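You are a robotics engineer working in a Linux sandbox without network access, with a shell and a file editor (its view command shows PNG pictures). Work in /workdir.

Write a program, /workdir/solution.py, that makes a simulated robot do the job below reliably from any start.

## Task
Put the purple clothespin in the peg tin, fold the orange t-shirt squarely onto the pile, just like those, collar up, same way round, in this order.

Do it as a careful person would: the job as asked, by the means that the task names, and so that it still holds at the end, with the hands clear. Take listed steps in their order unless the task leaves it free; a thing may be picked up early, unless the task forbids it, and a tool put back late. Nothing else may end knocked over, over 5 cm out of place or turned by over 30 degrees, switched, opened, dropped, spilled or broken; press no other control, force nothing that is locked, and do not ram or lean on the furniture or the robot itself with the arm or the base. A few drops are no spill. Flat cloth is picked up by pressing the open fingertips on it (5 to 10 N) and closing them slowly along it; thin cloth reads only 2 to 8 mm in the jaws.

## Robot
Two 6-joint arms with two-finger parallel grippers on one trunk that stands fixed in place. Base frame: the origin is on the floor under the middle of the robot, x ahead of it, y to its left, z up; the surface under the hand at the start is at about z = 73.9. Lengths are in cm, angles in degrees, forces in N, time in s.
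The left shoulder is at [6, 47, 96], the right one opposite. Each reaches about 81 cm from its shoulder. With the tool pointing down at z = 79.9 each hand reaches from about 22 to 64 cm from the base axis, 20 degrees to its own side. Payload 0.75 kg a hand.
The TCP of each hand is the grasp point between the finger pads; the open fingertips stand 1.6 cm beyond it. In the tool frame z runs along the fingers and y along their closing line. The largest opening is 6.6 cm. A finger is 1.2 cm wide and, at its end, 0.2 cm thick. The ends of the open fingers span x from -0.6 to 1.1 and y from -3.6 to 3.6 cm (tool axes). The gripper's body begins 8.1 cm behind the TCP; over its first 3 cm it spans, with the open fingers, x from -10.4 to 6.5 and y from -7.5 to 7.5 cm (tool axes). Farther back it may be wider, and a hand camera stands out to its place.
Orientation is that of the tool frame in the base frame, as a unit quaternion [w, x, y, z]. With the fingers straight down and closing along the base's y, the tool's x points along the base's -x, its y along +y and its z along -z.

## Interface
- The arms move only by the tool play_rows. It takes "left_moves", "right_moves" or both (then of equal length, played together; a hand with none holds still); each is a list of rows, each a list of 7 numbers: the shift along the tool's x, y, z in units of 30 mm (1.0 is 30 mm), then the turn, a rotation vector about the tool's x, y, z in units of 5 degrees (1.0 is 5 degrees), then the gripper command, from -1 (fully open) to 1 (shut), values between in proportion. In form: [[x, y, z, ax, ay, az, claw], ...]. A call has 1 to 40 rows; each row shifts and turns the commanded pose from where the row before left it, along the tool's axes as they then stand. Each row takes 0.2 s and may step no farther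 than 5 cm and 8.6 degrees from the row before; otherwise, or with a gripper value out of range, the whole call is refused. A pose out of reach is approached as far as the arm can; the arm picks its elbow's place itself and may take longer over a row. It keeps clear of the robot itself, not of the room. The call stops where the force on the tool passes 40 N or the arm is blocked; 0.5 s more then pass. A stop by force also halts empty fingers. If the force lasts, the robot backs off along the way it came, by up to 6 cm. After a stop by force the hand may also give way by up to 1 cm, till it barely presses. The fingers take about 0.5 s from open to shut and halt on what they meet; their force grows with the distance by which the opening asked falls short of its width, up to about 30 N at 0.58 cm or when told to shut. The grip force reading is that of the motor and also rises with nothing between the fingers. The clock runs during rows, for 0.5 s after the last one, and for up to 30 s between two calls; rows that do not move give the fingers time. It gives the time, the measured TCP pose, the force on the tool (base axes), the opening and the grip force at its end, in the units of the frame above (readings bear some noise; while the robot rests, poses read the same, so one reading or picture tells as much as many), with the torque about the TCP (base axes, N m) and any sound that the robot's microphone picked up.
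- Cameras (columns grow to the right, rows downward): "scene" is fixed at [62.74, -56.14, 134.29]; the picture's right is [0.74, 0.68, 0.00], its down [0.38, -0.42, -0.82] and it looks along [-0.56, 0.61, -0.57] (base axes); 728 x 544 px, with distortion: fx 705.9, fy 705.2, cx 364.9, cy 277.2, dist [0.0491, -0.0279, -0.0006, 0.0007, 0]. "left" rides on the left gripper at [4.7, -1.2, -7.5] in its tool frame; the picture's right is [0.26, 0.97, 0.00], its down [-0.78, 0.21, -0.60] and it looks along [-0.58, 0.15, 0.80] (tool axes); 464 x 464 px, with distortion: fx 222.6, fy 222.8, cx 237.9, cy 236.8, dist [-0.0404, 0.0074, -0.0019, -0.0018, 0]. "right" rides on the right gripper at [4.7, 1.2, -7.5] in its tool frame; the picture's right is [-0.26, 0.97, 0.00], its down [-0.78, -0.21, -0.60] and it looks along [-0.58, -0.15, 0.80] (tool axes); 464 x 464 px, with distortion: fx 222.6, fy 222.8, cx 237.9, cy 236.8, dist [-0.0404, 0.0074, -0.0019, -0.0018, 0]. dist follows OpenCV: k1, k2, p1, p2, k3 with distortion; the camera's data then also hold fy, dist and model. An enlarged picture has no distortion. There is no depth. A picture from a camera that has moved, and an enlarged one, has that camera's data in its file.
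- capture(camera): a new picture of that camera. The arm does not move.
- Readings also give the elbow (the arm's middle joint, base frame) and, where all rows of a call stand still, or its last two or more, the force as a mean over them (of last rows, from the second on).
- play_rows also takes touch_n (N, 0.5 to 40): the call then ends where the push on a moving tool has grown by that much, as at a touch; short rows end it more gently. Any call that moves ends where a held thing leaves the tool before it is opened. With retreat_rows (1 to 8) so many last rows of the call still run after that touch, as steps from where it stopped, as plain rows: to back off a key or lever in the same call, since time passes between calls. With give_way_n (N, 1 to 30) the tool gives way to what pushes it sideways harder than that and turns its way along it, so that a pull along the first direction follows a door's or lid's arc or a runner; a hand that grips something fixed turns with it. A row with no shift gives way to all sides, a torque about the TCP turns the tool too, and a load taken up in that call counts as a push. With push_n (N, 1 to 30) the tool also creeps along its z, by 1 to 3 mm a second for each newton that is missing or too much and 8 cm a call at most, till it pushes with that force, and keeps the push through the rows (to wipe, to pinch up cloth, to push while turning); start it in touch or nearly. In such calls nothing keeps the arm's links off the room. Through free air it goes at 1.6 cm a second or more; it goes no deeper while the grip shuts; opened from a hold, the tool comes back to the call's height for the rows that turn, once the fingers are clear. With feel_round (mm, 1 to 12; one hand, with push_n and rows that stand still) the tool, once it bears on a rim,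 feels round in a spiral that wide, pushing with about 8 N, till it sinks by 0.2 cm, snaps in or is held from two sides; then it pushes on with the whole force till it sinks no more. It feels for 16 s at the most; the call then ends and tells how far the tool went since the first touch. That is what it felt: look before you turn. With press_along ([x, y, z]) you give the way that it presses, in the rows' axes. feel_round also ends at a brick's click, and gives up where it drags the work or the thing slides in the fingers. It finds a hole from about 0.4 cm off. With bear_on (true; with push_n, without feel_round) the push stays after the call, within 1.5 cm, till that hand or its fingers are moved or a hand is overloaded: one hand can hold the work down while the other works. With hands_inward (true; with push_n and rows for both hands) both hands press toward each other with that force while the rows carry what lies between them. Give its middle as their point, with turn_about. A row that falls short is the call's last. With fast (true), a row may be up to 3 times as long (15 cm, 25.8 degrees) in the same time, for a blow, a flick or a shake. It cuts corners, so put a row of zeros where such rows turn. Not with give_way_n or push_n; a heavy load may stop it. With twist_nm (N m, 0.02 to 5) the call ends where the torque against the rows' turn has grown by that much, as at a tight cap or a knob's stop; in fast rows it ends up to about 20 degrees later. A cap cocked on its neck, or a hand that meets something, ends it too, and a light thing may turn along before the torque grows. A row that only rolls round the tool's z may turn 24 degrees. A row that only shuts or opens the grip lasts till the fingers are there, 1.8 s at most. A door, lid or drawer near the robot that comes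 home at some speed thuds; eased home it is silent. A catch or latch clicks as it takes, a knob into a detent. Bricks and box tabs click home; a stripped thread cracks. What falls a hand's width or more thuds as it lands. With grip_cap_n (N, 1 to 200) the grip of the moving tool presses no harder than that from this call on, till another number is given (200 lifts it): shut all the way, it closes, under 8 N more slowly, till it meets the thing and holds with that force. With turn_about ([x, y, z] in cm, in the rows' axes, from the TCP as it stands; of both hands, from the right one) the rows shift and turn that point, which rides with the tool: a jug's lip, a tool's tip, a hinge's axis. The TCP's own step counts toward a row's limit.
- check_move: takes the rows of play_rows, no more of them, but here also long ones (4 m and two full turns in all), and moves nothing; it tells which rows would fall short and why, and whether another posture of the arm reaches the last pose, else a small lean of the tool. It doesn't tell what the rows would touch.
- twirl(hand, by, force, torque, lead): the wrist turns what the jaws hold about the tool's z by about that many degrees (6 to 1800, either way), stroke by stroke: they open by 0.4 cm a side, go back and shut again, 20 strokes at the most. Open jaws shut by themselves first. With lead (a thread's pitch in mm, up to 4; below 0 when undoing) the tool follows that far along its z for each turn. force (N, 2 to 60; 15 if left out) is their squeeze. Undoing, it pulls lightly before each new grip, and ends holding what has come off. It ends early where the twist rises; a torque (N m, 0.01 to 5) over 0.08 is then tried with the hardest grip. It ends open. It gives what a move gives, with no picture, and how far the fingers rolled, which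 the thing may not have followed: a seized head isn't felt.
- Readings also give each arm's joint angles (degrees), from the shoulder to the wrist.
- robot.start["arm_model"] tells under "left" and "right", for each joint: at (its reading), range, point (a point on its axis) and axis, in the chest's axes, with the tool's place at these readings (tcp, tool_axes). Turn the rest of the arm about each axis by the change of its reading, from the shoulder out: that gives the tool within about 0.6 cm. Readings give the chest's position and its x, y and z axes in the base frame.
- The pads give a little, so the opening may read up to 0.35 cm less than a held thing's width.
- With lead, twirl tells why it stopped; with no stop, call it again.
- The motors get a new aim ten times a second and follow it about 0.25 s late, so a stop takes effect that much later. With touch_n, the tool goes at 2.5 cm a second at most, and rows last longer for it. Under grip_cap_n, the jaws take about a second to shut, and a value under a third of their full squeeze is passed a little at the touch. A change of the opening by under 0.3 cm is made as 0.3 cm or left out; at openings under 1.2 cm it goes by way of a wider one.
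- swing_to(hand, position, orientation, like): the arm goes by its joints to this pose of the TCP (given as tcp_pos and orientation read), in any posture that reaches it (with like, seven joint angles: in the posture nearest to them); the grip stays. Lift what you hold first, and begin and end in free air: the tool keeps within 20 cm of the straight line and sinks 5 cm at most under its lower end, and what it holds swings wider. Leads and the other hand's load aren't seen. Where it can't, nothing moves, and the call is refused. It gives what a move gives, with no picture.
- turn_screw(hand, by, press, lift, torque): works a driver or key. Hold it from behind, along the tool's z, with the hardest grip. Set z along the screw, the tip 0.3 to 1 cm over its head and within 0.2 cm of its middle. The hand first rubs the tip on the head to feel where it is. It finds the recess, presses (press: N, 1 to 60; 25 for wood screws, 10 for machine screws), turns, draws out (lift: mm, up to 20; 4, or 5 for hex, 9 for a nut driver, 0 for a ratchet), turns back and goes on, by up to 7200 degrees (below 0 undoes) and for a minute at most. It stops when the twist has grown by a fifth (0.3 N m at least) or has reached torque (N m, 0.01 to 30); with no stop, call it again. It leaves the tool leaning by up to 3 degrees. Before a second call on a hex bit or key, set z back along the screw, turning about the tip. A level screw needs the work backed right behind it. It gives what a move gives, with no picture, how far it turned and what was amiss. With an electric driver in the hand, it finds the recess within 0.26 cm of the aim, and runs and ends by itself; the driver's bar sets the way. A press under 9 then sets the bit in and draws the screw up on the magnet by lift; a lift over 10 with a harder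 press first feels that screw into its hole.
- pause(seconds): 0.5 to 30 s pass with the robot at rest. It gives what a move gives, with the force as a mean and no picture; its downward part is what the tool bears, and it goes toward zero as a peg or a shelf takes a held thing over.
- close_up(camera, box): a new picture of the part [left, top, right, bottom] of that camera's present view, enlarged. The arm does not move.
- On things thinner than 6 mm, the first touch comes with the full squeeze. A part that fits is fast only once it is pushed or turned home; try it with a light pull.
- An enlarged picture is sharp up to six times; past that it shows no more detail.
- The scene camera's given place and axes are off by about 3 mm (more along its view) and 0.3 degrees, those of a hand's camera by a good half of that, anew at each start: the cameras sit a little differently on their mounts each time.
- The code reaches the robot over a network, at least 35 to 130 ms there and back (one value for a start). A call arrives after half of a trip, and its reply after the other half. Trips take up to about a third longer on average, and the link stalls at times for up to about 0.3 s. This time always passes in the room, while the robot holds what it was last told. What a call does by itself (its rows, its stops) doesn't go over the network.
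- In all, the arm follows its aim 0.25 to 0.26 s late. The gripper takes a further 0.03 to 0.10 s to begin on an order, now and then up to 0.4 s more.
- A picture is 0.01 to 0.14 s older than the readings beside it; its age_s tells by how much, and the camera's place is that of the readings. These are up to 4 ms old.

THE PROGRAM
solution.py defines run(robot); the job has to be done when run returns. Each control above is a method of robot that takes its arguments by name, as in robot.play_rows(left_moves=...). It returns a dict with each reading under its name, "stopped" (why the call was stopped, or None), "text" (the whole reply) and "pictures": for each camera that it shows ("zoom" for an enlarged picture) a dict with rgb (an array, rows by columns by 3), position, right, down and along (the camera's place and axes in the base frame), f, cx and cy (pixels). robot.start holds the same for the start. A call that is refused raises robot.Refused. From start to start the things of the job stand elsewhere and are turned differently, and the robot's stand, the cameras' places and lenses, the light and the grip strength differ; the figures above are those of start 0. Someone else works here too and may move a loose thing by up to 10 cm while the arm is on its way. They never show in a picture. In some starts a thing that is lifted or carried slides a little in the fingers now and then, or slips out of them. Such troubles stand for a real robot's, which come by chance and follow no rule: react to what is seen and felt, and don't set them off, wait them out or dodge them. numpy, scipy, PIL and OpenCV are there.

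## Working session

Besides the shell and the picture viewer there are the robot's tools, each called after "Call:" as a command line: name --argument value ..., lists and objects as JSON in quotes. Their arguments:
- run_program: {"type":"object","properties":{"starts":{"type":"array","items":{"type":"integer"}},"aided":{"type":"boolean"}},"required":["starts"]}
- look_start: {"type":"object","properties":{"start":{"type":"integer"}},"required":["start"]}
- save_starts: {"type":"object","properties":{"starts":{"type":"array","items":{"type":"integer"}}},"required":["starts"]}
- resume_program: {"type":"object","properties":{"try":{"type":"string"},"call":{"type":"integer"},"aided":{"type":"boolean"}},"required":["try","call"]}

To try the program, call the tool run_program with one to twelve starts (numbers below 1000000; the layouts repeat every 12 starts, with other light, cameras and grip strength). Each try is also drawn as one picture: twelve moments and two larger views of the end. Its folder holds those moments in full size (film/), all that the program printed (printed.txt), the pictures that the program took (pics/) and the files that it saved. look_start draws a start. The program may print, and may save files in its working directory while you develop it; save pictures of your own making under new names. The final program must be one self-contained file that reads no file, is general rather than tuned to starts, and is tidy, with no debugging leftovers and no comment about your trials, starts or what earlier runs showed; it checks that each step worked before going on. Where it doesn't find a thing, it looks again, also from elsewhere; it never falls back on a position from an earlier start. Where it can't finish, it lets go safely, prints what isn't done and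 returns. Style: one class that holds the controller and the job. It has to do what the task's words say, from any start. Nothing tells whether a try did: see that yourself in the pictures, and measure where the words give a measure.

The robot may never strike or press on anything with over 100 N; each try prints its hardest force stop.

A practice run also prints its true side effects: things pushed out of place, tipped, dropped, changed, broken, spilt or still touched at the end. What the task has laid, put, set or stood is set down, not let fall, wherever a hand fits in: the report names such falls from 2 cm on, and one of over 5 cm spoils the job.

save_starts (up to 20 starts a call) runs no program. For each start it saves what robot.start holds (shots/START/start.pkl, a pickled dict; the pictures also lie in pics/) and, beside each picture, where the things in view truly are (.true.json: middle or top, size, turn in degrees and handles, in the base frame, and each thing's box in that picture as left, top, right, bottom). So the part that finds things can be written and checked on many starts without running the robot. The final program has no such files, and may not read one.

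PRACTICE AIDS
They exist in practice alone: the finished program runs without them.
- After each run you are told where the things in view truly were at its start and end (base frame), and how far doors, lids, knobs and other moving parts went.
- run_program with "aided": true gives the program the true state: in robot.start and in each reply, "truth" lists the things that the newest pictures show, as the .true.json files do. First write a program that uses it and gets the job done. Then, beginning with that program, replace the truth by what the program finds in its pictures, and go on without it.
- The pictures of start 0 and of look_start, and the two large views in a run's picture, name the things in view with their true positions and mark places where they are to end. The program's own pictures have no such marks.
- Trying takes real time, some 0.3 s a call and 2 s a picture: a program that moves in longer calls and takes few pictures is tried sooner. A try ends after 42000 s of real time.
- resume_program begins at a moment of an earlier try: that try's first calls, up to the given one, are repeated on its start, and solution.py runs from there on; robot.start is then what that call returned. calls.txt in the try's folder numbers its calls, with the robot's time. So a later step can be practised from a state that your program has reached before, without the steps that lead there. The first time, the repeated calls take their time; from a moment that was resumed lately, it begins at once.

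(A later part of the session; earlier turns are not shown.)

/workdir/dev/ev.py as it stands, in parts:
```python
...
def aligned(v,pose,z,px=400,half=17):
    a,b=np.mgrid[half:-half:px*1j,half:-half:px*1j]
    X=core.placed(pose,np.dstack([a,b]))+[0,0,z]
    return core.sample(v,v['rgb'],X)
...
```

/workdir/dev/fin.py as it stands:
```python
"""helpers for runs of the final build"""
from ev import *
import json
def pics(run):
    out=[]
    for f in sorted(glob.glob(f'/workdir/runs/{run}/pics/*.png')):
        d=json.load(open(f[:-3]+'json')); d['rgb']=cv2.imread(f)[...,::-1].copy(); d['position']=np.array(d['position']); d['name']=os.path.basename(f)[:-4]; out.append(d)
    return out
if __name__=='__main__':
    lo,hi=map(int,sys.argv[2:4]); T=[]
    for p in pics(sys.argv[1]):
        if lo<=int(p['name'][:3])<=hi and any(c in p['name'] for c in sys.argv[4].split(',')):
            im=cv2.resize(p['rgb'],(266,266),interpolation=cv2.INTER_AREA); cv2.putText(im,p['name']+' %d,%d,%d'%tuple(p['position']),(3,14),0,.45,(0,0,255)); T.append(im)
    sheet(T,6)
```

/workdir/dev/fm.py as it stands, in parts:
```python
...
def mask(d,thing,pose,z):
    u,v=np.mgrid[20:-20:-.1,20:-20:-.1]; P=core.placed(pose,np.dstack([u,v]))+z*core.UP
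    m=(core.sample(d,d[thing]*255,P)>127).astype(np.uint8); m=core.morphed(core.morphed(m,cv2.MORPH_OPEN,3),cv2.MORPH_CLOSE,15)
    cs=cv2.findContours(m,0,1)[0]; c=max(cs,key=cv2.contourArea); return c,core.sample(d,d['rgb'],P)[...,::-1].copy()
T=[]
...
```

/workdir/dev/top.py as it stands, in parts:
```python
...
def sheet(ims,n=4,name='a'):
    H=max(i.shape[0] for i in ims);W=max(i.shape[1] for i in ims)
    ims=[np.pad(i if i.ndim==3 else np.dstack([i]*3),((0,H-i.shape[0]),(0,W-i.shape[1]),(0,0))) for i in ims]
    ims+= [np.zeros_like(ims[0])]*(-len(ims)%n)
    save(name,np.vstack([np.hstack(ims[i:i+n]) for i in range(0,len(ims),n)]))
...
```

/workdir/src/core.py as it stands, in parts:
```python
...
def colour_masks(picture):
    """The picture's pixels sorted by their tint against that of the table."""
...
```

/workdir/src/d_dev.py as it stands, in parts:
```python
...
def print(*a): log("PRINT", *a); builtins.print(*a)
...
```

View /workdir/pics/a.png

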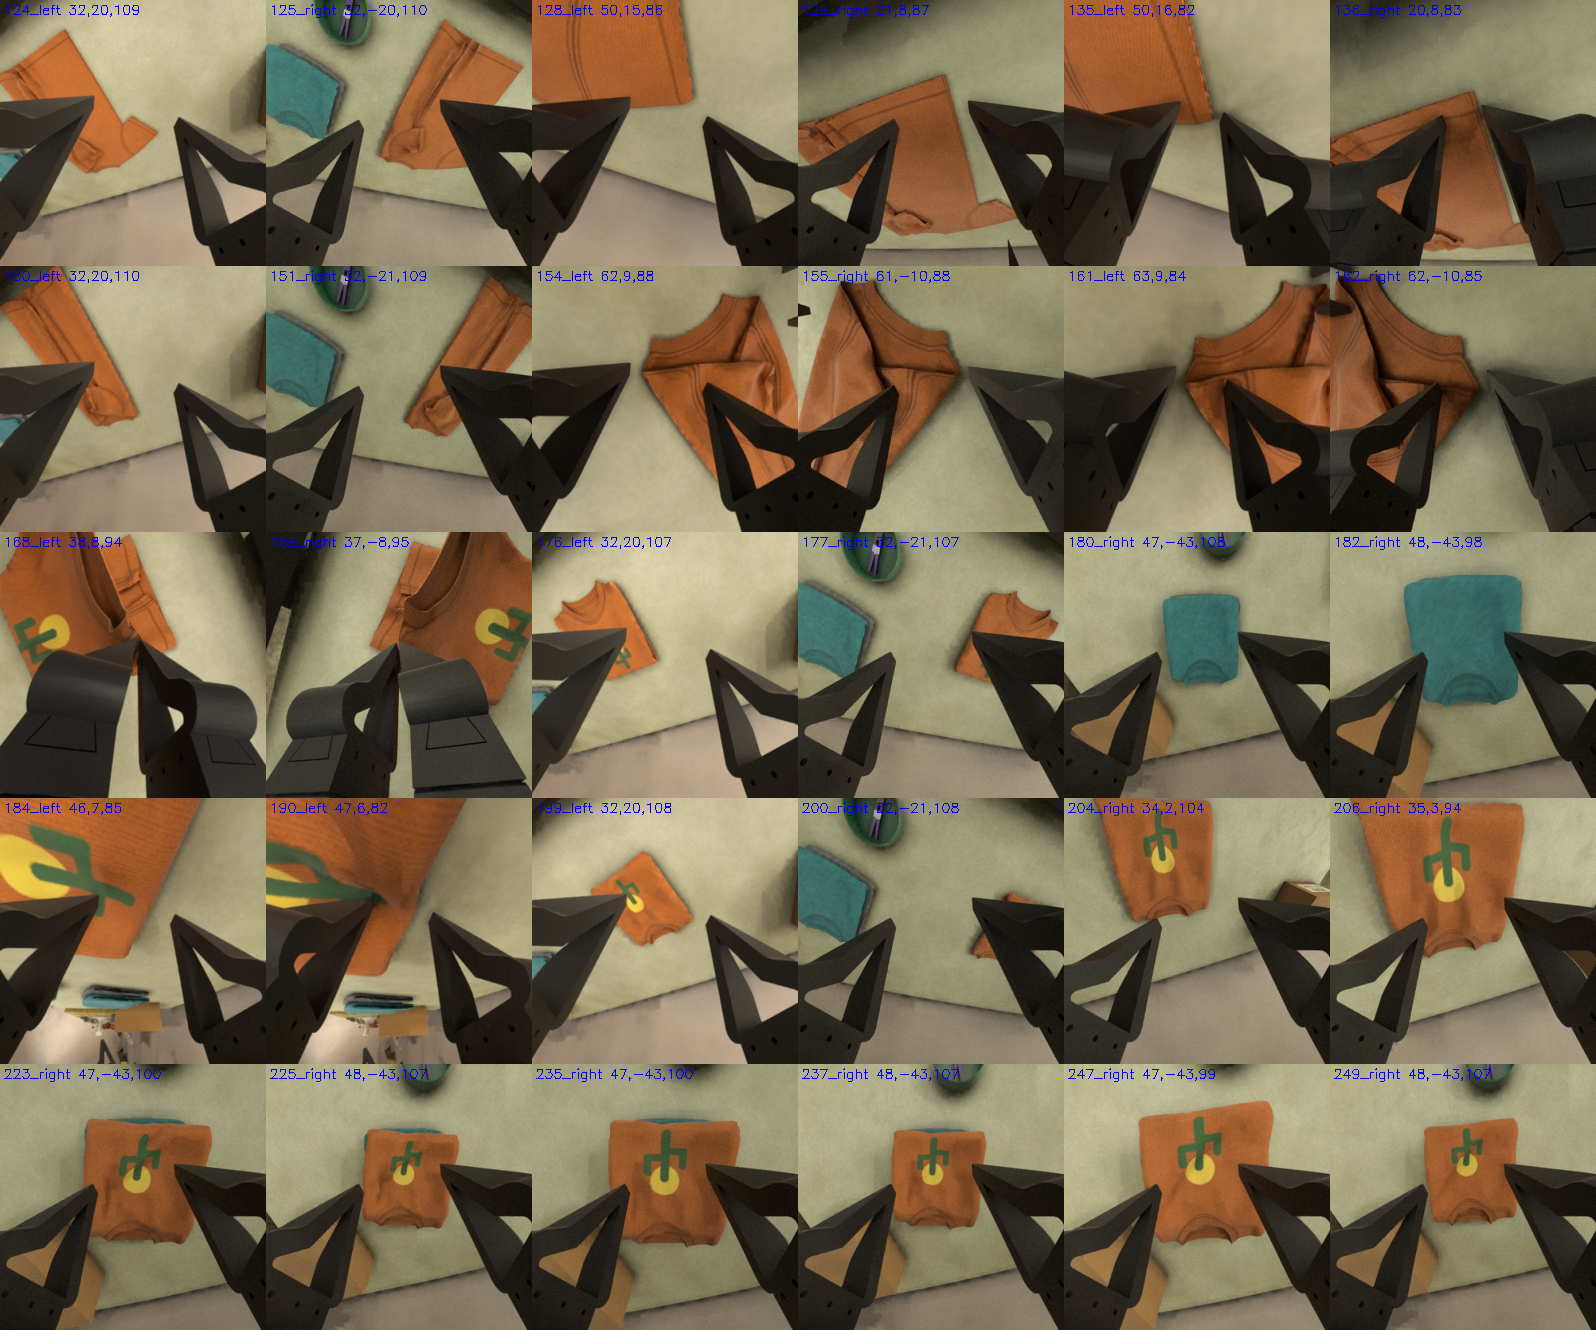

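```bash
cd /workdir/dev; cat > /tmp/w.py <<'EOF'
from fin import *
sys.path.insert(0,'/workdir/src'); import core
np.set_printoptions(precision=1,suppress=True)
P={p['name']:p for p in pics('072_start451593')}
def V(*ns):
    out=[]
    for n in ns:
        p=[v for k,v in P.items() if int(k[:3])==n][0]; p=dict(p); p.update(core.colour_masks(p)); s='scene' in p['name']
        p['pivot']=p['position']+(0 if s else 10*np.array(p['along'])); p['doubt']=(.3,.3) if s else (4,.5); out.append(p)
    return out
t=74.4
print(core.fit(V(124,125,126),'shirt',core.shirt_outline,[25,-9,0,-1,8.3,9.3],[4,4,8,1e-3,.8,.8],[t+.5],least_x=26)[0])
print(core.fit(V(150,151,152),'shirt',core.shirt_outline,[19,1,0,-1,8.3,9.3,1,8.3,9.3],[4,4,8,1e-3,.8,.8,1e-3,.8,.8],[t+.5],least_x=26)[0])
print(core.fit(V(176,177,178),'shirt',core.packet_outline,[38,1,180,21.4,18.3],[4,4,15,1.5,1.5],t+core.PACKET_EDGE)[0])
print(core.fit(V(199,200,201),'shirt',core.packet_outline,[44,10,10,21.4,18.3],[4,4,15,1.5,1.5],t+core.PACKET_EDGE)[0])
pile,e,*_=core.fit(V(180,182),'pile',core.packet_outline,[54,-44,-10,21.4,18.9],[3,3,10,.3,.3],[t+3.1],4); print('pile',pile)
T=[]
for n in (180,225,237,249):
    T.append(aligned(V(n)[0],(54,-44.1,-10),77.8 if n==180 else 79.8,400,19))
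    for k in range(0,400,21): cv2.line(T[-1],(k,0),(k,400),(255,255,255),1) if k%105==0 else None
sheet(T,4)
EOF
PYTHONPATH=. python3 /tmp/w.py; cat > w2.py <<'EOF'
"""true end widths and overhangs in dev runs"""
import glob,re,sys,numpy as np
from ev import *
rows=[]
for f in sorted(glob.glob('/workdir/runs/0[567]*/log.txt')):
    L=open(f).read()
    if 'STAGE 6' not in L or 'INJECT' in L or 'STAGE 1' not in L: continue
    def Q(txt):
        m=re.findall(r'TRUE orange.* Q (.*)',txt)[-1]; return np.array(re.findall(r'-?\d+\.?\d*',m),float).reshape(-1,3)[:,:2]
    def W(q):
        e=np.linalg.norm(q-np.roll(q,1,0),axis=1); return np.round(min((e[0],e[2]),(e[1],e[3]),key=sum),1)
    fit=[l for l in L[:L.index('STAGE 3')].split('\n') if l.startswith('FIT shirt')][-1]
    a=np.array(re.findall(r'-?\d+\.?\d*',fit.split(']')[0]),float)
    print(f.split('/')[-2].replace('start',''),int(f.split('start')[1].split('/')[0].split('_')[0])%12,a[[4,5,7,8]],'half',W(Q(L[:L.index('STAGE 4')])),'turn',W(Q(L[:L.index('STAGE 5')])),'laid',W(Q(L[:L.index('FIT shirt',L.index('STAGE 6'))])),'end',W(Q(L)))
EOF
python3 w2.py | tail -42
```

```text
055_123457 1 [7.6 9.6 9.3 8.6] half [19.1 17.7] turn [16.8 19. ] laid [20.4 17.6] end [20.9 17.1]
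055_18189 9 [7.7 8.9 6.6 9.4] half [17.2 17. ] turn [16.4 17.6] laid [16.9 17.2] end [18.3 16.9]
055_240007 7 [8.8 8.  8.4 8.7] half [17.7 17.3] turn [16.5 17.9] laid [18.7 16.9] end [18.6 16.9]
055_333329 5 [8.1 8.7 8.3 8.9] half [16.6 16.8] turn [15.7 17.2] laid [16.5 16. ] end [16.3 16.2]
055_55503 3 [9.3 8.5 8.5 8.6] half [17.4 16.6] turn [17.1 17.3] laid [17.9 18. ] end [17.4 18.2]
055_700008 0 [7.7 8.7 8.9 9.3] half [17.4 18.3] turn [16.7 17.9] laid [17.6 17.6] end [17.1 18.3]
055_77778 6 [8.7 7.3 9.1 9.3] half [17.5 16.9] turn [15.9 17.1] laid [17.2 17.2] end [17.4 17.1]
055_812342 2 [8.9 8.9 8.8 8.8] half [18.3 17.7] turn [15.5 18.7] laid [17.7 17.3] end [17.2 17.3]
055_900004 4 [8.8 8.  8.5 9.5] half [18.3 17.8] turn [17.2 18.4] laid [17.3 18.5] end [16.6 11.2]
055_999995 11 [8.4 8.3 8.5 7.9] half [16.2 16.4] turn [15.8 16.5] laid [16.3 16.1] end [15.8 16.5]
056_131076 0 [7.8 8.3 9.4 8.7] half [17.5 17. ] turn [16.4 17.3] laid [17.2 17.2] end [17.3 17.3]
056_18189 9 [8.6 9.7 9.2 8.6] half [18.9 18.8] turn [17.2 19.3] laid [17.4 18.4] end [18.8 18.3]
056_262153 1 [7.3 9.4 8.3 8.9] half [18.4 16.5] turn [15.9 19. ] laid [19.1 16.3] end [19.1 16.3]
056_393218 2 [7.6 8.9 8.8 8.4] half [16.7 16.7] turn [15.8 17.1] laid [16.  16.1] end [16.  16.1]
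056_480010 10 [7.5 7.9 9.3 9.1] half [15.2 17.2] turn [16.8 15.4] laid [17.6 16.3] end [16.2 16.5]
056_49163 11 [8.4 8.4 8.1 9. ] half [16.2 16.8] turn [15.6 17. ] laid [16.5 16.4] end [16.5 16.4]
056_524295 3 [7.6 8.7 7.8 9.6] half [16.6 17.8] turn [15.6 18.4] laid [16.1 17.9] end [16.3 17.7]
056_654320 8 [9.  9.2 9.6 8.3] half [16.8 18.9] turn [17.3 18.4] laid [18.7 18.1] end [18.7 17.6]
056_655373 5 [7.  9.7 9.  9. ] half [16.7 18.2] turn [15. 19.] laid [16.2 17.9] end [16.4 17.1]
056_786438 6 [8.6 8.6 8.7 8.9] half [17.8 16.8] turn [16.4 17.5] laid [17.  17.8] end [17.4 18.3]
056_900004 4 [8.  7.8 8.4 9.3] half [16.6 17.2] turn [16.3 17.9] laid [16.2 18.2] end [17.  18.4]
056_917515 7 [7.9 8.8 9.1 8.4] half [17.5 17.3] turn [16.6 18.2] laid [16.9 18.3] end [18.6 16.9]
063_102091 7 [8.3 8.6 8.6 8.8] half [18.  17.6] turn [16.  18.6] laid [17.5 17.2] end [17.6 17.2]
063_141029 5 [ 7.  10.3  8.2  9.1] half [18.3 16.6] turn [16.2 19. ] laid [16.5 18.6] end [18.5 17.1]
063_216104 8 [7.9 8.5 8.4 8.7] half [17.3 17.8] turn [16.7 18.3] laid [17.4 17.3] end [17.4 17.3]
063_298424 8 [7.6 8.2 8.9 9.1] half [16.5 17.2] turn [15.4 17.3] laid [16.3 15.3] end [15.2 16.5]
063_318013 1 [8.2 9.4 8.2 8.5] half [17.6 16.6] turn [15.7 17.7] laid [19.3 16.3] end [19.3 16.3]
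063_444130 10 [8.1 8.6 8.9 9.6] half [18.  17.7] turn [15.6 19. ] laid [17.4 18.1] end [17.5 17.8]
063_64809 9 [8.7 9.3 9.8 8.7] half [18.9 18.5] turn [17.  19.2] laid [19.2 18.5] end [19.2 18.5]
063_774065 5 [7.7 9.  9.1 9.3] half [17.9 17.6] turn [16.7 18.7] laid [16.8 17.5] end [16.8 17.5]
071_120000 0 [6.6 8.5 9.1 9. ] half [16.6 17.7] turn [15.6 18. ] laid [16.4 18.9] end [16.5 18.8]
071_190065 9 [8.4 9.2 9.3 8.4] half [18.1 18. ] turn [16.8 18.4] laid [19.  17.8] end [19.  17.8]
071_258704 8 [8.7 8.7 8.3 8.8] half [17.4 17.9] turn [16.5 18.3] laid [17.2 16.9] end [17.3 17.1]
071_403722 6 [7.9 8.2 8.7 8.3] half [16.3 16.6] turn [14.9 17.4] laid [16.4 17.4] end [16.5 17.8]
071_413773 1 [7.8 9.6 8.3 8.9] half [17.6 17.8] turn [17.1 18.7] laid [19.9 18.2] end [19.9 18.2]
071_575918 2 [7.4 8.1 8.9 8.3] half [15.8 16.5] turn [15.5 16.9] laid [16.7 16.3] end [16.7 16.3]
071_57616 4 [8.3 9.2 8.6 8.4] half [17.7 16.6] turn [16.2 18.2] laid [17.  17.9] end [16.6 18.6]
071_596782 10 [8.7 8.4 9.4 8.2] half [16.  17.8] turn [15.3 16.9] laid [17.1 16.3] end [17.  15.6]
071_744365 5 [7.8 9.3 9.5 8.3] half [16.8 17.8] turn [15.9 17.7] laid [15.3 17.1] end [17.4 18.3]
071_749783 11 [9.4 8.6 8.6 8.8] half [17.2 16.6] turn [16.3 17.6] laid [17.1 16.6] end [17.1 16.6]
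071_845679 3 [7.3 8.5 7.5 8.7] half [16.4 17.1] turn [15.9 17.6] laid [16.4 17.2] end [16.4 17.2]
071_93559 7 [8.  8.8 8.8 9. ] half [18.2 18.5] turn [17.2 19.3] laid [18.9 18. ] end [20.  18.3]Traceback (most recent call last):
  File "/tmp/w.py", line 1, in <module>
    from fin import *
  File "/workdir/dev/fin.py", line 2, in <module>
    from ev import *
  File "/workdir/dev/ev.py", line 3, in <module>
    from fv import *
  File "/workdir/dev/fv.py", line 3, in <module>
    from u import *
  File "/workdir/dev/u.py", line 1, in <module>
    import cv2,numpy as np,json,pickle
ModuleNotFoundError: No module named 'cv2'
```

View /workdir/pics/a.png

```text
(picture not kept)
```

Call:
run_program --starts '[263028,125137,230258,983907,983164,711665,211278,220003,14792,20361,341446,350927]'

```text
start 263028: the program ran to its end; ended at 280 s after 214 calls; force stops 0; side effects: none; picture: runs/073_start263028/film.png
truly, at the start (base frame, cm): purple clothespin middle [25.2, 35.2, 73.8], turned -132.0 degrees; peg tin top [24.5, -24.8, 73.7], turned -178.0 degrees; orange t-shirt middle [44.4, 4.1, 73.5], its own corners (two of the hem, then the upper outer ends) [[22.8, -14.5, 73.5], [19.8, 18.6, 73.5], [53.5, 30.3, 73.6], [58.1, -19.9, 73.6]], the middle of its top edge [64.6, 6.0, 73.5], 100% lying open; peg tin middle [24.5, -24.8, 75.3], turned -88.0 degrees; clothespin jaw middle [24.6, 35.6, 73.8], turned to -0.0 degrees (shut 0.0, open 14.0); folded child t-shirt middle [48.1, -40.1, 76.4], turned -72.0 degrees; folded child t-shirt middle [47.9, -39.2, 74.3], turned -75.0 degrees
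truly, at the end (base frame, cm): purple clothespin middle [24.5, -25.9, 74.2], turned 175.0 degrees; peg tin top [24.6, -24.8, 73.7], turned -178.0 degrees; orange t-shirt middle [46.8, -40.0, 78.6], its own corners (two of the hem, then the upper outer ends) [[53.1, -36.6, 78.3], [54.4, -41.4, 78.5], [49.0, -36.3, 78.3], [53.9, -42.5, 79.3]], the middle of its top edge [58.2, -37.4, 77.6], 29% lying open; folded child t-shirt middle [48.0, -40.1, 76.4], turned -72.0 degrees; folded child t-shirt middle [47.9, -39.2, 74.3], turned -75.0 degrees; peg tin middle [24.6, -24.8, 75.3], turned -88.0 degrees; clothespin jaw middle [24.5, -25.1, 74.2], turned to -0.0 degrees (shut 0.0, open 14.0); rag carton middle [66.4, -64.2, 79.3], turned -80.0 degrees
truly, parts that move: clothespin jaw turns from 0 (shut) to 14 (open) degrees: -0 at the start, -0 to -0 on the way, -0 at the end

start 125137: the program ran to its end; ended at 254 s after 192 calls; force stops 0; side effects: none; picture: runs/073_start125137/film.png
truly, at the start (base frame, cm): purple clothespin middle [29.1, 24.8, 74.0], turned 60.0 degrees; peg tin top [26.7, -49.7, 73.9], turned -179.0 degrees; orange t-shirt middle [46.8, -11.1, 73.7], its own corners (two of the hem, then the upper outer ends) [[22.4, -25.9, 73.7], [24.9, 7.3, 73.7], [60.1, 13.3, 73.8], [56.4, -37.1, 73.8]], the middle of its top edge [67.0, -12.6, 73.6], 100% lying open; peg tin middle [26.7, -49.7, 75.5], turned -89.0 degrees; folded child t-shirt middle [50.0, -51.2, 76.6], turned -111.0 degrees; folded child t-shirt middle [49.9, -50.8, 74.5], turned -113.0 degrees; clothespin jaw middle [29.9, 24.5, 74.0], turned to -0.0 degrees (shut 0.0, open 14.0)
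truly, at the end (base frame, cm): purple clothespin middle [27.0, -49.6, 74.4], turned -180.0 degrees; peg tin top [26.7, -49.7, 73.9], turned -179.0 degrees; orange t-shirt middle [49.1, -51.3, 78.9], its own corners (two of the hem, then the upper outer ends) [[55.1, -51.8, 78.5], [54.3, -55.7, 78.5], [54.9, -48.6, 78.6], [54.4, -57.0, 79.5]], the middle of its top edge [59.4, -56.2, 78.1], 28% lying open; folded child t-shirt middle [50.0, -51.2, 76.6], turned -111.0 degrees; folded child t-shirt middle [49.9, -50.8, 74.5], turned -113.0 degrees; peg tin middle [26.7, -49.7, 75.5], turned -89.0 degrees; clothespin jaw middle [27.0, -48.8, 74.4], turned to -0.0 degrees (shut 0.0, open 14.0); mending carton middle [69.3, 44.4, 79.5], turned -99.0 degrees; rag carton middle [59.8, -83.2, 79.5], turned -89.0 degrees
truly, parts that move: clothespin jaw turns from 0 (shut) to 14 (open) degrees: -0 at the start, -0 to -0 on the way, -0 at the end

start 230258: the program ran to its end; ended at 296 s after 213 calls; force stops 0; side effects: none; picture: runs/073_start230258/film.png
truly, at the start (base frame, cm): purple clothespin middle [38.0, 25.7, 74.2], turned -161.0 degrees; peg tin top [33.8, -42.2, 74.2], turned 170.0 degrees; orange t-shirt middle [47.2, -10.3, 74.0], its own corners (two of the hem, then the upper outer ends) [[22.8, -25.1, 73.9], [25.5, 8.1, 74.0], [60.6, 13.9, 74.1], [56.6, -36.4, 74.0]], the middle of its top edge [67.4, -12.0, 73.9], 100% lying open; peg tin middle [33.8, -42.2, 75.7], turned -100.0 degrees; folded child t-shirt middle [55.9, -51.4, 76.9], turned -122.0 degrees; folded child t-shirt middle [55.8, -50.5, 74.7], turned -125.0 degrees; clothespin jaw middle [37.7, 26.4, 74.2], turned to -0.0 degrees (shut 0.0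, open 14.0)
truly, at the end (base frame, cm): purple clothespin middle [33.7, -42.2, 74.6], turned -180.0 degrees; peg tin top [33.8, -42.2, 74.2], turned 170.0 degrees; orange t-shirt middle [55.2, -50.8, 79.2], its own corners (two of the hem, then the upper outer ends) [[61.3, -53.1, 78.8], [59.7, -55.6, 79.3], [62.4, -48.4, 78.8], [57.3, -59.2, 80.6]], the middle of its top edge [64.1, -56.5, 78.1], 26% lying open; folded child t-shirt middle [55.9, -51.3, 76.9], turned -123.0 degrees; folded child t-shirt middle [55.8, -50.5, 74.7], turned -125.0 degrees; peg tin middle [33.8, -42.2, 75.7], turned -100.0 degrees; clothespin jaw middle [33.6, -41.3, 74.6], turned to -0.0 degrees (shut 0.0, open 14.0); rag carton middle [60.1, -81.5, 79.7], turned -90.0 degrees; mending carton middle [71.9, 45.9, 79.7], turned -100.0 degrees
truly, parts that move: clothespin jaw turns from 0 (shut) to 14 (open) degrees: -0 at the start, -0 to -0 on the way, -0 at the end

start 983907: the program ran to its end; ended at 269 s after 210 calls; force stops 0; side effects: none; picture: runs/073_start983907/film.png
truly, at the start (base frame, cm): purple clothespin middle [31.1, 38.0, 74.0], turned 16.0 degrees; peg tin top [30.7, -22.7, 73.9], turned 176.0 degrees; orange t-shirt middle [48.1, 8.2, 73.7], its own corners (two of the hem, then the upper outer ends) [[25.9, -9.7, 73.7], [24.0, 23.5, 73.7], [58.1, 34.1, 73.8], [61.0, -16.3, 73.8]], the middle of its top edge [68.3, 9.4, 73.7], 100% lying open; peg tin middle [30.7, -22.7, 75.5], turned -94.0 degrees; clothespin jaw middle [31.4, 37.2, 74.0], turned to -0.0 degrees (shut 0.0, open 14.0); folded child t-shirt middle [56.1, -36.2, 76.6], turned -74.0 degrees; folded child t-shirt middle [56.0, -35.3, 74.5], turned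 -76.0 degrees
truly, at the end (base frame, cm): purple clothespin middle [30.7, -22.8, 74.4], turned -1.0 degrees; peg tin top [30.6, -22.8, 73.9], turned 176.0 degrees; orange t-shirt middle [55.4, -35.8, 78.9], its own corners (two of the hem, then the upper outer ends) [[61.0, -31.3, 78.5], [61.1, -35.3, 78.6], [57.8, -33.2, 78.1], [61.7, -39.9, 79.6]], the middle of its top edge [66.1, -33.5, 77.8], 27% lying open; folded child t-shirt middle [56.1, -36.2, 76.6], turned -74.0 degrees; folded child t-shirt middle [56.0, -35.3, 74.5], turned -76.0 degrees; rag carton middle [70.5, -61.6, 79.5], turned -82.0 degrees; clothespin jaw middle [30.8, -23.6, 74.4], turned to -0.0 degrees (shut 0.0, open 14.0); peg tin middle [30.6, -22.8, 75.5], turned -94.0 degrees
truly, parts that move: clothespin jaw turns from 0 (shut) to 14 (open) degrees: -0 at the start, -0 to 0.9 on the way, -0 at the end

start 983164: the program ran to its end; ended at 295 s after 225 calls; force stops 0; side effects: none; picture: runs/073_start983164/film.png
truly, at the start (base frame, cm): purple clothespin middle [37.2, 35.0, 73.6], turned -107.0 degrees; peg tin top [27.3, -31.2, 73.5], turned -174.0 degrees; orange t-shirt middle [44.5, -4.2, 73.3], its own corners (two of the hem, then the upper outer ends) [[21.8, -21.6, 73.3], [20.8, 11.7, 73.3], [55.1, 21.4, 73.4], [56.7, -29.0, 73.4]], the middle of its top edge [64.7, -3.5, 73.3], 100% lying open; clothespin jaw middle [36.4, 35.2, 73.6], turned to -0.0 degrees (shut 0.0, open 14.0); peg tin middle [27.3, -31.2, 75.1], turned -84.0 degrees; folded child t-shirt middle [49.1, -44.4, 76.2], turned -74.0 degrees; folded child t-shirt middle [48.9, -43.5, 74.1], turned -77.0 degrees
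truly, at the end (base frame, cm): purple clothespin middle [27.3, -31.0, 74.0], turned -4.0 degrees; peg tin top [27.3, -31.2, 73.5], turned -174.0 degrees; orange t-shirt middle [47.8, -44.0, 78.4], its own corners (two of the hem, then the upper outer ends) [[53.5, -40.7, 78.1], [54.9, -43.4, 78.4], [51.3, -41.4, 78.0], [54.1, -45.8, 79.2]], the middle of its top edge [59.1, -41.0, 77.4], 30% lying open; folded child t-shirt middle [49.1, -44.4, 76.2], turned -74.0 degrees; folded child t-shirt middle [48.9, -43.5, 74.1], turned -77.0 degrees; clothespin jaw middle [27.4, -31.8, 74.0], turned to -0.0 degrees (shut 0.0, open 14.0); peg tin middle [27.3, -31.2, 75.1], turned -84.0 degrees; mending carton middle [62.5, 55.8, 79.1], turned -93.0 degrees; rag carton middle [66.6, -72.2, 79.1], turned -83.0 degrees
truly, parts that move: clothespin jaw turns from 0 (shut) to 14 (open) degrees: -0 at the start, -0 to -0 on the way, -0 at the end

start 711665: the program ran to its end; ended at 268 s after 207 calls; force stops 0; side effects: none; picture: runs/073_start711665/film.png
truly, at the start (base frame, cm): purple clothespin middle [26.3, 36.7, 74.1], turned -52.0 degrees; peg tin top [33.4, -22.3, 74.0], turned -174.0 degrees; orange t-shirt middle [49.7, 8.4, 73.8], its own corners (two of the hem, then the upper outer ends) [[28.3, -10.5, 73.8], [25.0, 22.7, 73.8], [58.6, 34.6, 73.9], [63.6, -15.6, 73.9]], the middle of its top edge [69.8, 10.4, 73.8], 100% lying open; peg tin middle [33.4, -22.3, 75.6], turned -84.0 degrees; clothespin jaw middle [25.8, 36.1, 74.1], turned to -0.0 degrees (shut 0.0, open 14.0); folded child t-shirt middle [56.6, -28.0, 76.7], turned -86.0 degrees; folded child t-shirt middle [56.4, -27.9, 74.6], turned -89.0 degrees
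truly, at the end (base frame, cm): purple clothespin middle [33.3, -21.8, 74.5], turned 0.0 degrees; orange t-shirt middle [56.2, -28.2, 79.1], its own corners (two of the hem, then the upper outer ends) [[62.3, -25.8, 78.7], [62.0, -28.1, 78.6], [59.6, -24.2, 78.6], [62.3, -32.3, 80.1]], the middle of its top edge [67.0, -27.5, 78.0], 26% lying open; folded child t-shirt middle [56.6, -28.0, 76.7], turned -86.0 degrees; folded child t-shirt middle [56.4, -27.9, 74.6], turned -89.0 degrees; peg tin middle [33.4, -22.3, 75.6], turned -84.0 degrees; clothespin jaw middle [33.4, -22.6, 74.5], turned to -0.0 degrees (shut 0.0, open 14.0); rag carton middle [76.1, -58.6, 79.6], turned -79.0 degrees
truly, parts that move: clothespin jaw turns from 0 (shut) to 14 (open) degrees: -0 at the start, -0 to -0 on the way, -0 at the end

start 211278: the program ran to its end; ended at 250 s after 203 calls; force stops 0; side effects: none; picture: runs/073_start211278/film.png
truly, at the start (base frame, cm): purple clothespin middle [44.2, 34.0, 73.7], turned -143.0 degrees; peg tin top [24.6, -33.2, 73.6], turned 168.0 degrees; orange t-shirt middle [45.9, 3.0, 73.4], its own corners (two of the hem, then the upper outer ends) [[23.6, -14.9, 73.4], [21.8, 18.4, 73.4], [56.0, 28.8, 73.5], [58.7, -21.6, 73.5]], the middle of its top edge [66.1, 4.1, 73.4], 100% lying open; clothespin jaw middle [43.6, 34.6, 73.7], turned to -0.0 degrees (shut 0.0, open 14.0); peg tin middle [24.6, -33.2, 75.2], turned -102.0 degrees; folded child t-shirt middle [53.0, -40.2, 76.3], turned -66.0 degrees
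truly, at the end (base frame, cm): purple clothespin middle [24.3, -33.5, 74.1], turned -177.0 degrees; peg tin top [24.6, -33.2, 73.6], turned 168.0 degrees; orange t-shirt middle [52.7, -40.3, 78.6], its own corners (two of the hem, then the upper outer ends) [[58.2, -35.9, 78.4], [59.1, -39.2, 78.1], [53.6, -38.6, 77.9], [60.3, -42.4, 79.2]], the middle of its top edge [63.6, -35.5, 77.4], 28% lying open; folded child t-shirt middle [53.0, -40.2, 76.3], turned -66.0 degrees; folded child t-shirt middle [52.7, -40.0, 74.2], turned -68.0 degrees; rag carton middle [62.4, -66.2, 79.2], turned -84.0 degrees; peg tin middle [24.6, -33.2, 75.2], turned -102.0 degrees; clothespin jaw middle [24.2, -32.7, 74.1], turned to -0.0 degrees (shut 0.0, open 14.0); mending carton middle [61.0, 61.7, 79.2], turned -94.0 degrees
truly, parts that move: clothespin jaw turns from 0 (shut) to 14 (open) degrees: -0 at the start, -0 to -0 on the way, -0 at the end

start 220003: the program ran to its end; ended at 259 s after 203 calls; force stops 0; side effects: none; picture: runs/073_start220003/film.png
truly, at the start (base frame, cm): purple clothespin middle [34.4, 32.3, 73.6], turned 114.0 degrees; peg tin top [26.0, -37.4, 73.5], turned 167.0 degrees; orange t-shirt middle [43.0, 0.4, 73.3], its own corners (two of the hem, then the upper outer ends) [[19.7, -16.0, 73.3], [20.1, 17.3, 73.3], [54.8, 25.5, 73.4], [54.2, -25.0, 73.4]], the middle of its top edge [63.3, 0.2, 73.3], 100% lying open; peg tin middle [26.0, -37.4, 75.1], turned -103.0 degrees; folded child t-shirt middle [48.7, -42.5, 76.2], turned -93.0 degrees; folded child t-shirt middle [48.5, -42.4, 74.1], turned -95.0 degrees; clothespin jaw middle [35.1, 32.8, 73.6], turned to -0.0 degrees (shut 0.0, open 14.0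)
truly, at the end (base frame, cm): purple clothespin middle [25.8, -36.9, 74.0], turned -176.0 degrees; peg tin top [26.0, -37.4, 73.5], turned 167.0 degrees; orange t-shirt middle [48.7, -42.8, 78.3], its own corners (two of the hem, then the upper outer ends) [[56.0, -39.8, 78.0], [54.4, -47.6, 78.2], [54.6, -40.6, 78.3], [54.4, -46.6, 78.6]], the middle of its top edge [60.8, -42.5, 76.8], 31% lying open; folded child t-shirt middle [48.7, -42.5, 76.2], turned -93.0 degrees; folded child t-shirt middle [48.5, -42.4, 74.1], turned -95.0 degrees; peg tin middle [26.0, -37.4, 75.1], turned -103.0 degrees; clothespin jaw middle [25.7, -36.1, 74.0], turned to -0.0 degrees (shut 0.0, open 14.0); rag carton middle [63.3, -71.3, 79.1], turned -85.0 degrees; mending carton middle [63.0, 56.7, 79.1], turned -95.0 degrees
truly, parts that move: clothespin jaw turns from 0 (shut) to 14 (open) degrees: -0 at the start, -0 to -0 on the way, -0 at the end

start 14792: the program ran to its end; ended at 259 s after 200 calls; force stops 0; side effects: none; picture: runs/073_start14792/film.png
truly, at the start (base frame, cm): purple clothespin middle [28.4, 46.8, 73.9], turned -62.0 degrees; peg tin top [30.3, -25.0, 73.8], turned 168.0 degrees; orange t-shirt middle [50.4, 11.2, 73.6], its own corners (two of the hem, then the upper outer ends) [[29.0, -7.8, 73.6], [25.6, 25.3, 73.6], [59.2, 37.4, 73.7], [64.3, -12.8, 73.7]], the middle of its top edge [70.5, 13.2, 73.6], 100% lying open; peg tin middle [30.3, -25.0, 75.4], turned -102.0 degrees; clothespin jaw middle [27.7, 46.4, 73.9], turned to -0.0 degrees (shut 0.0, open 14.0); folded child t-shirt middle [55.0, -36.7, 76.5], turned -98.0 degrees; folded child t-shirt middle [54.9, -36.9, 74.4], turned -100.0 degrees
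truly, at the end (base frame, cm): purple clothespin middle [29.9, -24.0, 74.3], turned 2.0 degrees; peg tin top [30.3, -25.0, 73.8], turned 168.0 degrees; orange t-shirt middle [54.9, -36.5, 78.8], its own corners (two of the hem, then the upper outer ends) [[62.1, -36.4, 78.5], [61.1, -38.7, 78.4], [62.3, -34.1, 78.7], [60.1, -41.5, 79.4]], the middle of its top edge [65.5, -37.3, 77.8], 27% lying open; folded child t-shirt middle [55.0, -36.7, 76.5], turned -98.0 degrees; folded child t-shirt middle [54.9, -36.9, 74.4], turned -100.0 degrees; peg tin middle [30.3, -25.0, 75.4], turned -102.0 degrees; clothespin jaw middle [30.0, -24.8, 74.3], turned to -0.0 degrees (shut 0.0, open 14.0); rag carton middle [66.6, -62.3, 79.4], turned -84.0 degrees
truly, parts that move: clothespin jaw turns from 0 (shut) to 14 (open) degrees: -0 at the start, -0 to -0 on the way, -0 at the end

start 20361: the program ran to its end; ended at 291 s after 211 calls; force stops 0; side effects: none; picture: runs/073_start20361/film.png
truly, at the start (base frame, cm): purple clothespin middle [38.7, 24.7, 73.5], turned -160.0 degrees; peg tin top [31.1, -35.1, 73.5], turned -177.0 degrees; orange t-shirt middle [43.0, -3.7, 73.3], its own corners (two of the hem, then the upper outer ends) [[21.6, -22.5, 73.2], [18.4, 10.6, 73.3], [52.0, 22.5, 73.3], [56.9, -27.7, 73.3]], the middle of its top edge [63.2, -1.8, 73.2], 100% lying open; clothespin jaw middle [38.3, 25.4, 73.5], turned to -0.0 degrees (shut 0.0, open 14.0); peg tin middle [31.1, -35.1, 75.0], turned -87.0 degrees; folded child t-shirt middle [54.0, -44.1, 76.2], turned -100.0 degrees; folded child t-shirt middle [53.8, -43.8, 74.0], turned -103.0 degrees
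truly, at the end (base frame, cm): purple clothespin middle [31.4, -35.4, 73.9], turned 176.0 degrees; peg tin top [31.1, -35.1, 73.5], turned -177.0 degrees; orange t-shirt middle [53.5, -43.8, 78.4], its own corners (two of the hem, then the upper outer ends) [[59.9, -43.0, 78.2], [59.6, -47.3, 78.1], [56.5, -41.7, 78.1], [60.1, -47.1, 78.8]], the middle of its top edge [65.3, -46.2, 77.4], 30% lying open; folded child t-shirt middle [54.0, -44.1, 76.2], turned -100.0 degrees; folded child t-shirt middle [53.8, -43.8, 74.0], turned -103.0 degrees; peg tin middle [31.1, -35.1, 75.0], turned -87.0 degrees; clothespin jaw middle [31.4, -34.5, 73.9], turned to -0.0 degrees (shut 0.0, open 14.0); mending carton middle [55.5, 57.1, 79.0], turned -89.0 degrees; rag carton middle [69.4, -70.1, 79.0], turned -79.0 degrees
truly, parts that move: clothespin jaw turns from 0 (shut) to 14 (open) degrees: -0 at the start, -0 to -0 on the way, -0 at the end

start 341446: the program ran to its end; ended at 256 s after 203 calls; force stops 0; side effects: none; picture: runs/073_start341446/film.png
truly, at the start (base frame, cm): purple clothespin middle [29.5, 20.2, 74.9], turned 17.0 degrees; peg tin top [32.9, -38.8, 74.8], turned -163.0 degrees; orange t-shirt middle [49.9, 0.9, 74.6], its own corners (two of the hem, then the upper outer ends) [[26.9, -15.9, 74.6], [26.6, 17.4, 74.6], [61.2, 26.2, 74.7], [61.6, -24.3, 74.7]], the middle of its top edge [70.2, 1.0, 74.6], 100% lying open; clothespin jaw middle [29.8, 19.5, 74.9], turned to -0.0 degrees (shut 0.0, open 14.0); peg tin middle [32.9, -38.8, 76.4], turned -73.0 degrees
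truly, at the end (base frame, cm): purple clothespin middle [33.0, -37.0, 75.3], turned 9.0 degrees; orange t-shirt middle [58.0, -43.5, 79.9], its own corners (two of the hem, then the upper outer ends) [[63.9, -39.6, 80.1], [64.5, -45.2, 79.5], [62.5, -39.1, 80.0], [64.2, -47.4, 80.7]], the middle of its top edge [68.1, -41.3, 78.7], 27% lying open; folded child t-shirt middle [57.8, -42.6, 77.5], turned -80.0 degrees; folded child t-shirt middle [57.8, -41.7, 75.4], turned -83.0 degrees; peg tin middle [32.8, -38.8, 76.4], turned -73.0 degrees; clothespin jaw middle [33.2, -37.8, 75.3], turned to -0.0 degrees (shut 0.0, open 14.0); rag carton middle [68.8, -70.0, 80.4], turned -84.0 degrees; mending carton middle [67.9, 58.0, 80.4], turned -95.0 degrees
truly, parts that move: clothespin jaw turns from 0 (shut) to 14 (open) degrees: -0 at the start, -0 to -0 on the way, -0 at the end

start 350927: the program ran to its end; ended at 283 s after 219 calls; force stops 0; side effects: none; picture: runs/073_start350927/film.png
truly, at the start (base frame, cm): purple clothespin middle [52.8, 24.0, 73.5], turned 88.0 degrees; peg tin top [33.3, -41.8, 73.4], turned 179.0 degrees; orange t-shirt middle [50.6, -12.0, 73.2], its own corners (two of the hem, then the upper outer ends) [[26.6, -27.5, 73.2], [28.3, 5.8, 73.2], [63.4, 12.6, 73.3], [60.7, -37.8, 73.3]], the middle of its top edge [70.8, -13.1, 73.2], 100% lying open; clothespin jaw middle [53.6, 24.1, 73.5], turned to -0.0 degrees (shut 0.0, open 14.0); peg tin middle [33.3, -41.8, 75.0], turned -91.0 degrees
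truly, at the end (base frame, cm): purple clothespin middle [32.8, -41.9, 73.9], turned -177.0 degrees; peg tin top [33.3, -41.8, 73.4], turned 179.0 degrees; orange t-shirt middle [53.9, -54.9, 78.4], its own corners (two of the hem, then the upper outer ends) [[60.8, -53.4, 78.1], [60.2, -56.5, 78.1], [56.4, -52.8, 78.1], [59.9, -60.4, 79.4]], the middle of its top edge [64.5, -53.3, 77.3], 27% lying open; folded child t-shirt middle [54.2, -55.1, 76.1], turned -87.0 degrees; folded child t-shirt middle [54.3, -54.3, 74.0], turned -90.0 degrees; peg tin middle [33.3, -41.8, 75.0], turned -91.0 degrees; clothespin jaw middle [32.7, -41.1, 73.9], turned to -0.0 degrees (shut 0.0, open 14.0); rag carton middle [64.2, -83.2, 79.0], turned -90.0 degrees; mending carton middle [74.6, 44.4, 79.0], turned -100.0 degrees
truly, parts that move: clothespin jaw turns from 0 (shut) to 14 (open) degrees: -0 at the start, -0 to -0 on the way, -0 at the end
```

```bash
cd /workdir; cmp solution.py keep/final_072.py && echo same; cat runs/073_*/printed.txt | sort | uniq -c; head -5 runs/073_start20361/calls.txt; grep -ilE "left the tool|slip|thud" runs/07[23]_*/calls.txt; cd dev; sed -i "s/core.sample(d,d\['rgb'\],P)\[...,::-1\].copy()/core.sample(d,d['rgb'],P).copy()/" fm.py; python3 fm.py 073 263028:76.4 125137:76.6 230258:76.9 983907:76.6 983164:76.2 711665:76.7 211278:76.3 220003:76.2 14792:76.5 20361:76.2 341446:77.5 350927:76.1
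```

```text
same
1 0.1 s capture
2 0.3 s capture
3 0.6 s capture
4 0.7 s capture
5 0.9 s capture
  14792 view diff 1.4 pile 18.3x21.6 shirt 20.2x22.3 beyond pile L/R/collar/fold [ 1.2  0.8  0.8 -0.1] max 1.6
  20361 view diff 0.8 pile 18.8x22.4 shirt 21.0x23.7 beyond pile L/R/collar/fold [1.5 0.7 1.  0.3] max 1.8
 125137 view diff 1.6 pile 18.5x22.0 shirt 20.2x23.2 beyond pile L/R/collar/fold [0.1 1.7 0.9 0.3] max 1.9
 211278 view diff 1.3 pile 18.0x21.9 shirt 19.1x23.4 beyond pile L/R/collar/fold [-0.   1.2  1.5  0.1] max 1.6
 220003 view diff 0.7 pile 18.2x22.1 shirt 20.7x22.9 beyond pile L/R/collar/fold [ 0.9  1.7  1.2 -0.4] max 2.5
 230258 view diff 1.7 pile 18.0x21.6 shirt 18.0x22.8 beyond pile L/R/collar/fold [ 0.1 -0.1  0.9  0.3] max 1.4
 263028 view diff 1.1 pile 18.7x22.0 shirt 19.3x22.6 beyond pile L/R/collar/fold [0.5 0.1 0.3 0.3] max 1.7
 341446 view diff 0.4 pile 18.5x22.4 shirt 20.0x23.1 beyond pile L/R/collar/fold [-0.1  1.6  1.1 -0.4] max 1.6
 350927 view diff 1.6 pile 18.1x21.8 shirt 18.6x22.9 beyond pile L/R/collar/fold [ 0.8 -0.3  0.9  0.2] max 1.4
 711665 view diff 0.5 pile 18.0x21.6 shirt 18.4x22.7 beyond pile L/R/collar/fold [0.2 0.2 1.2 0. ] max 1.9
 983164 view diff 1.7 pile 18.4x22.0 shirt 20.3x24.2 beyond pile L/R/collar/fold [1.9 0.1 1.  1.2] max 2.4
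 983907 view diff 1.2 pile 18.0x21.6 shirt 18.5x22.7 beyond pile L/R/collar/fold [ 0.6 -0.1  1.2  0. ] max 1.6
```

View /workdir/pics/a.png

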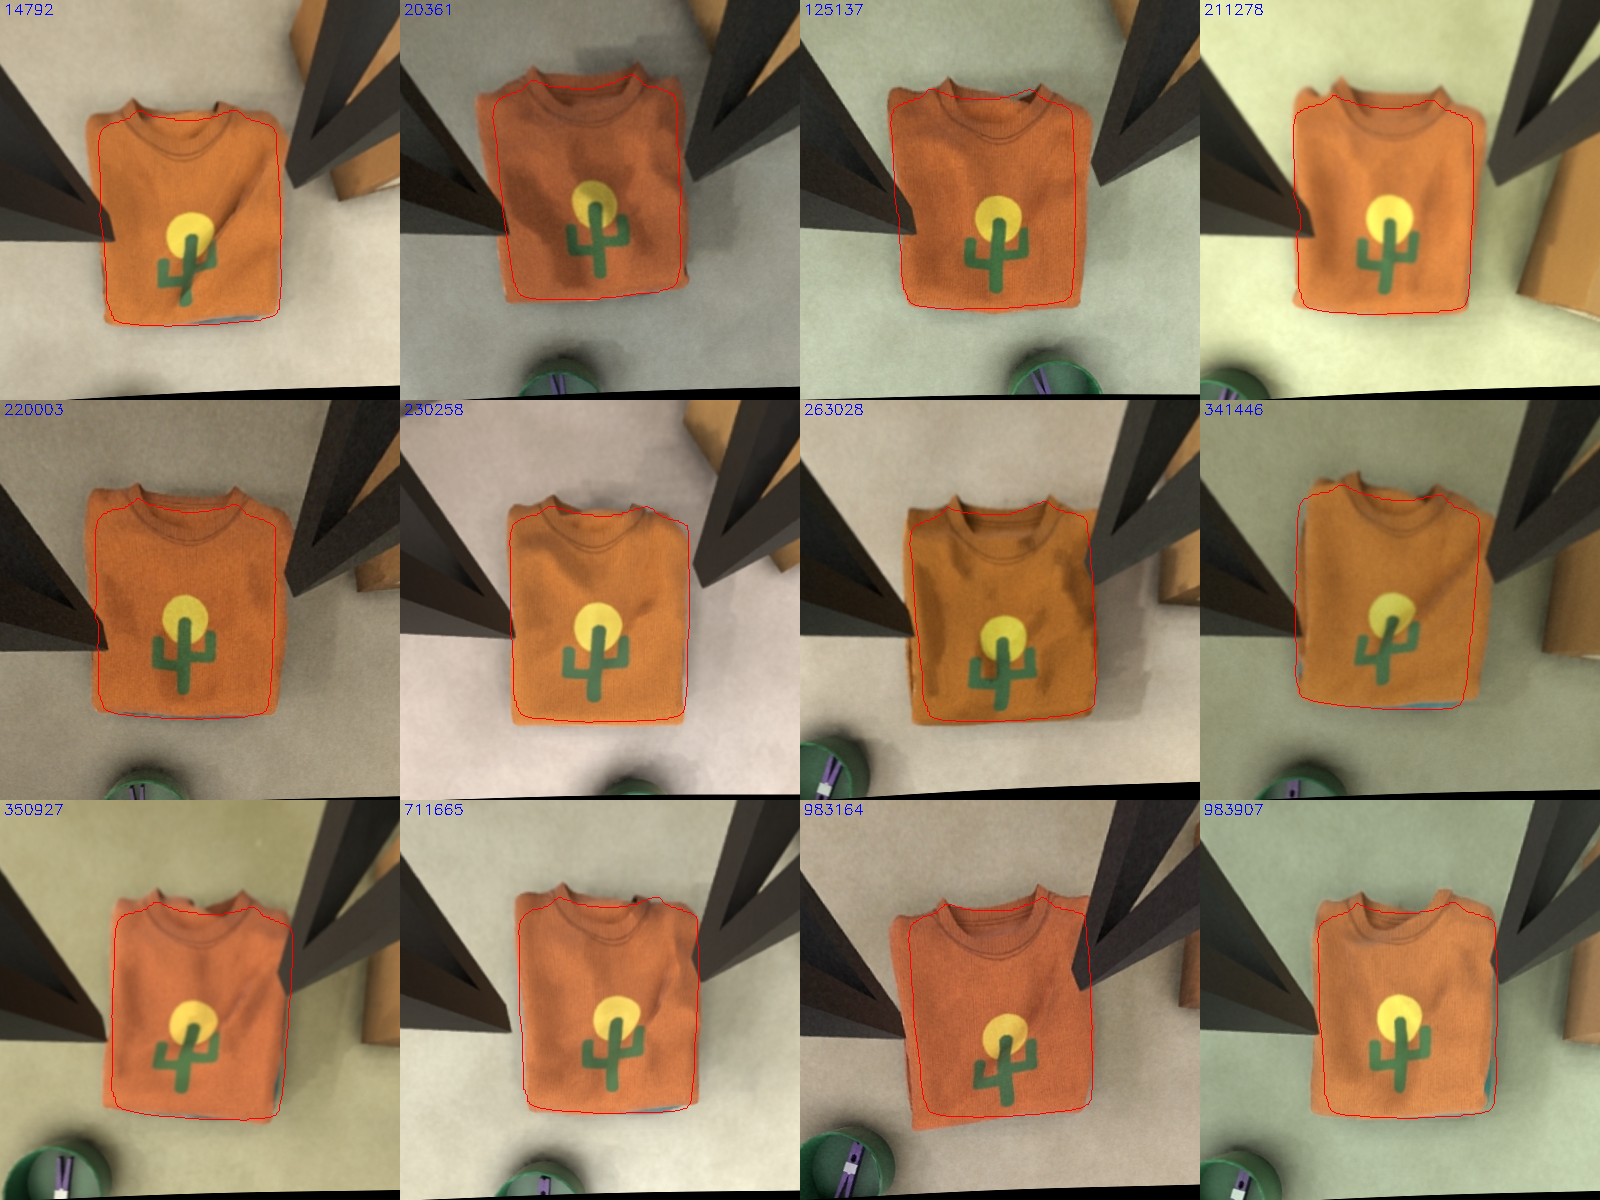

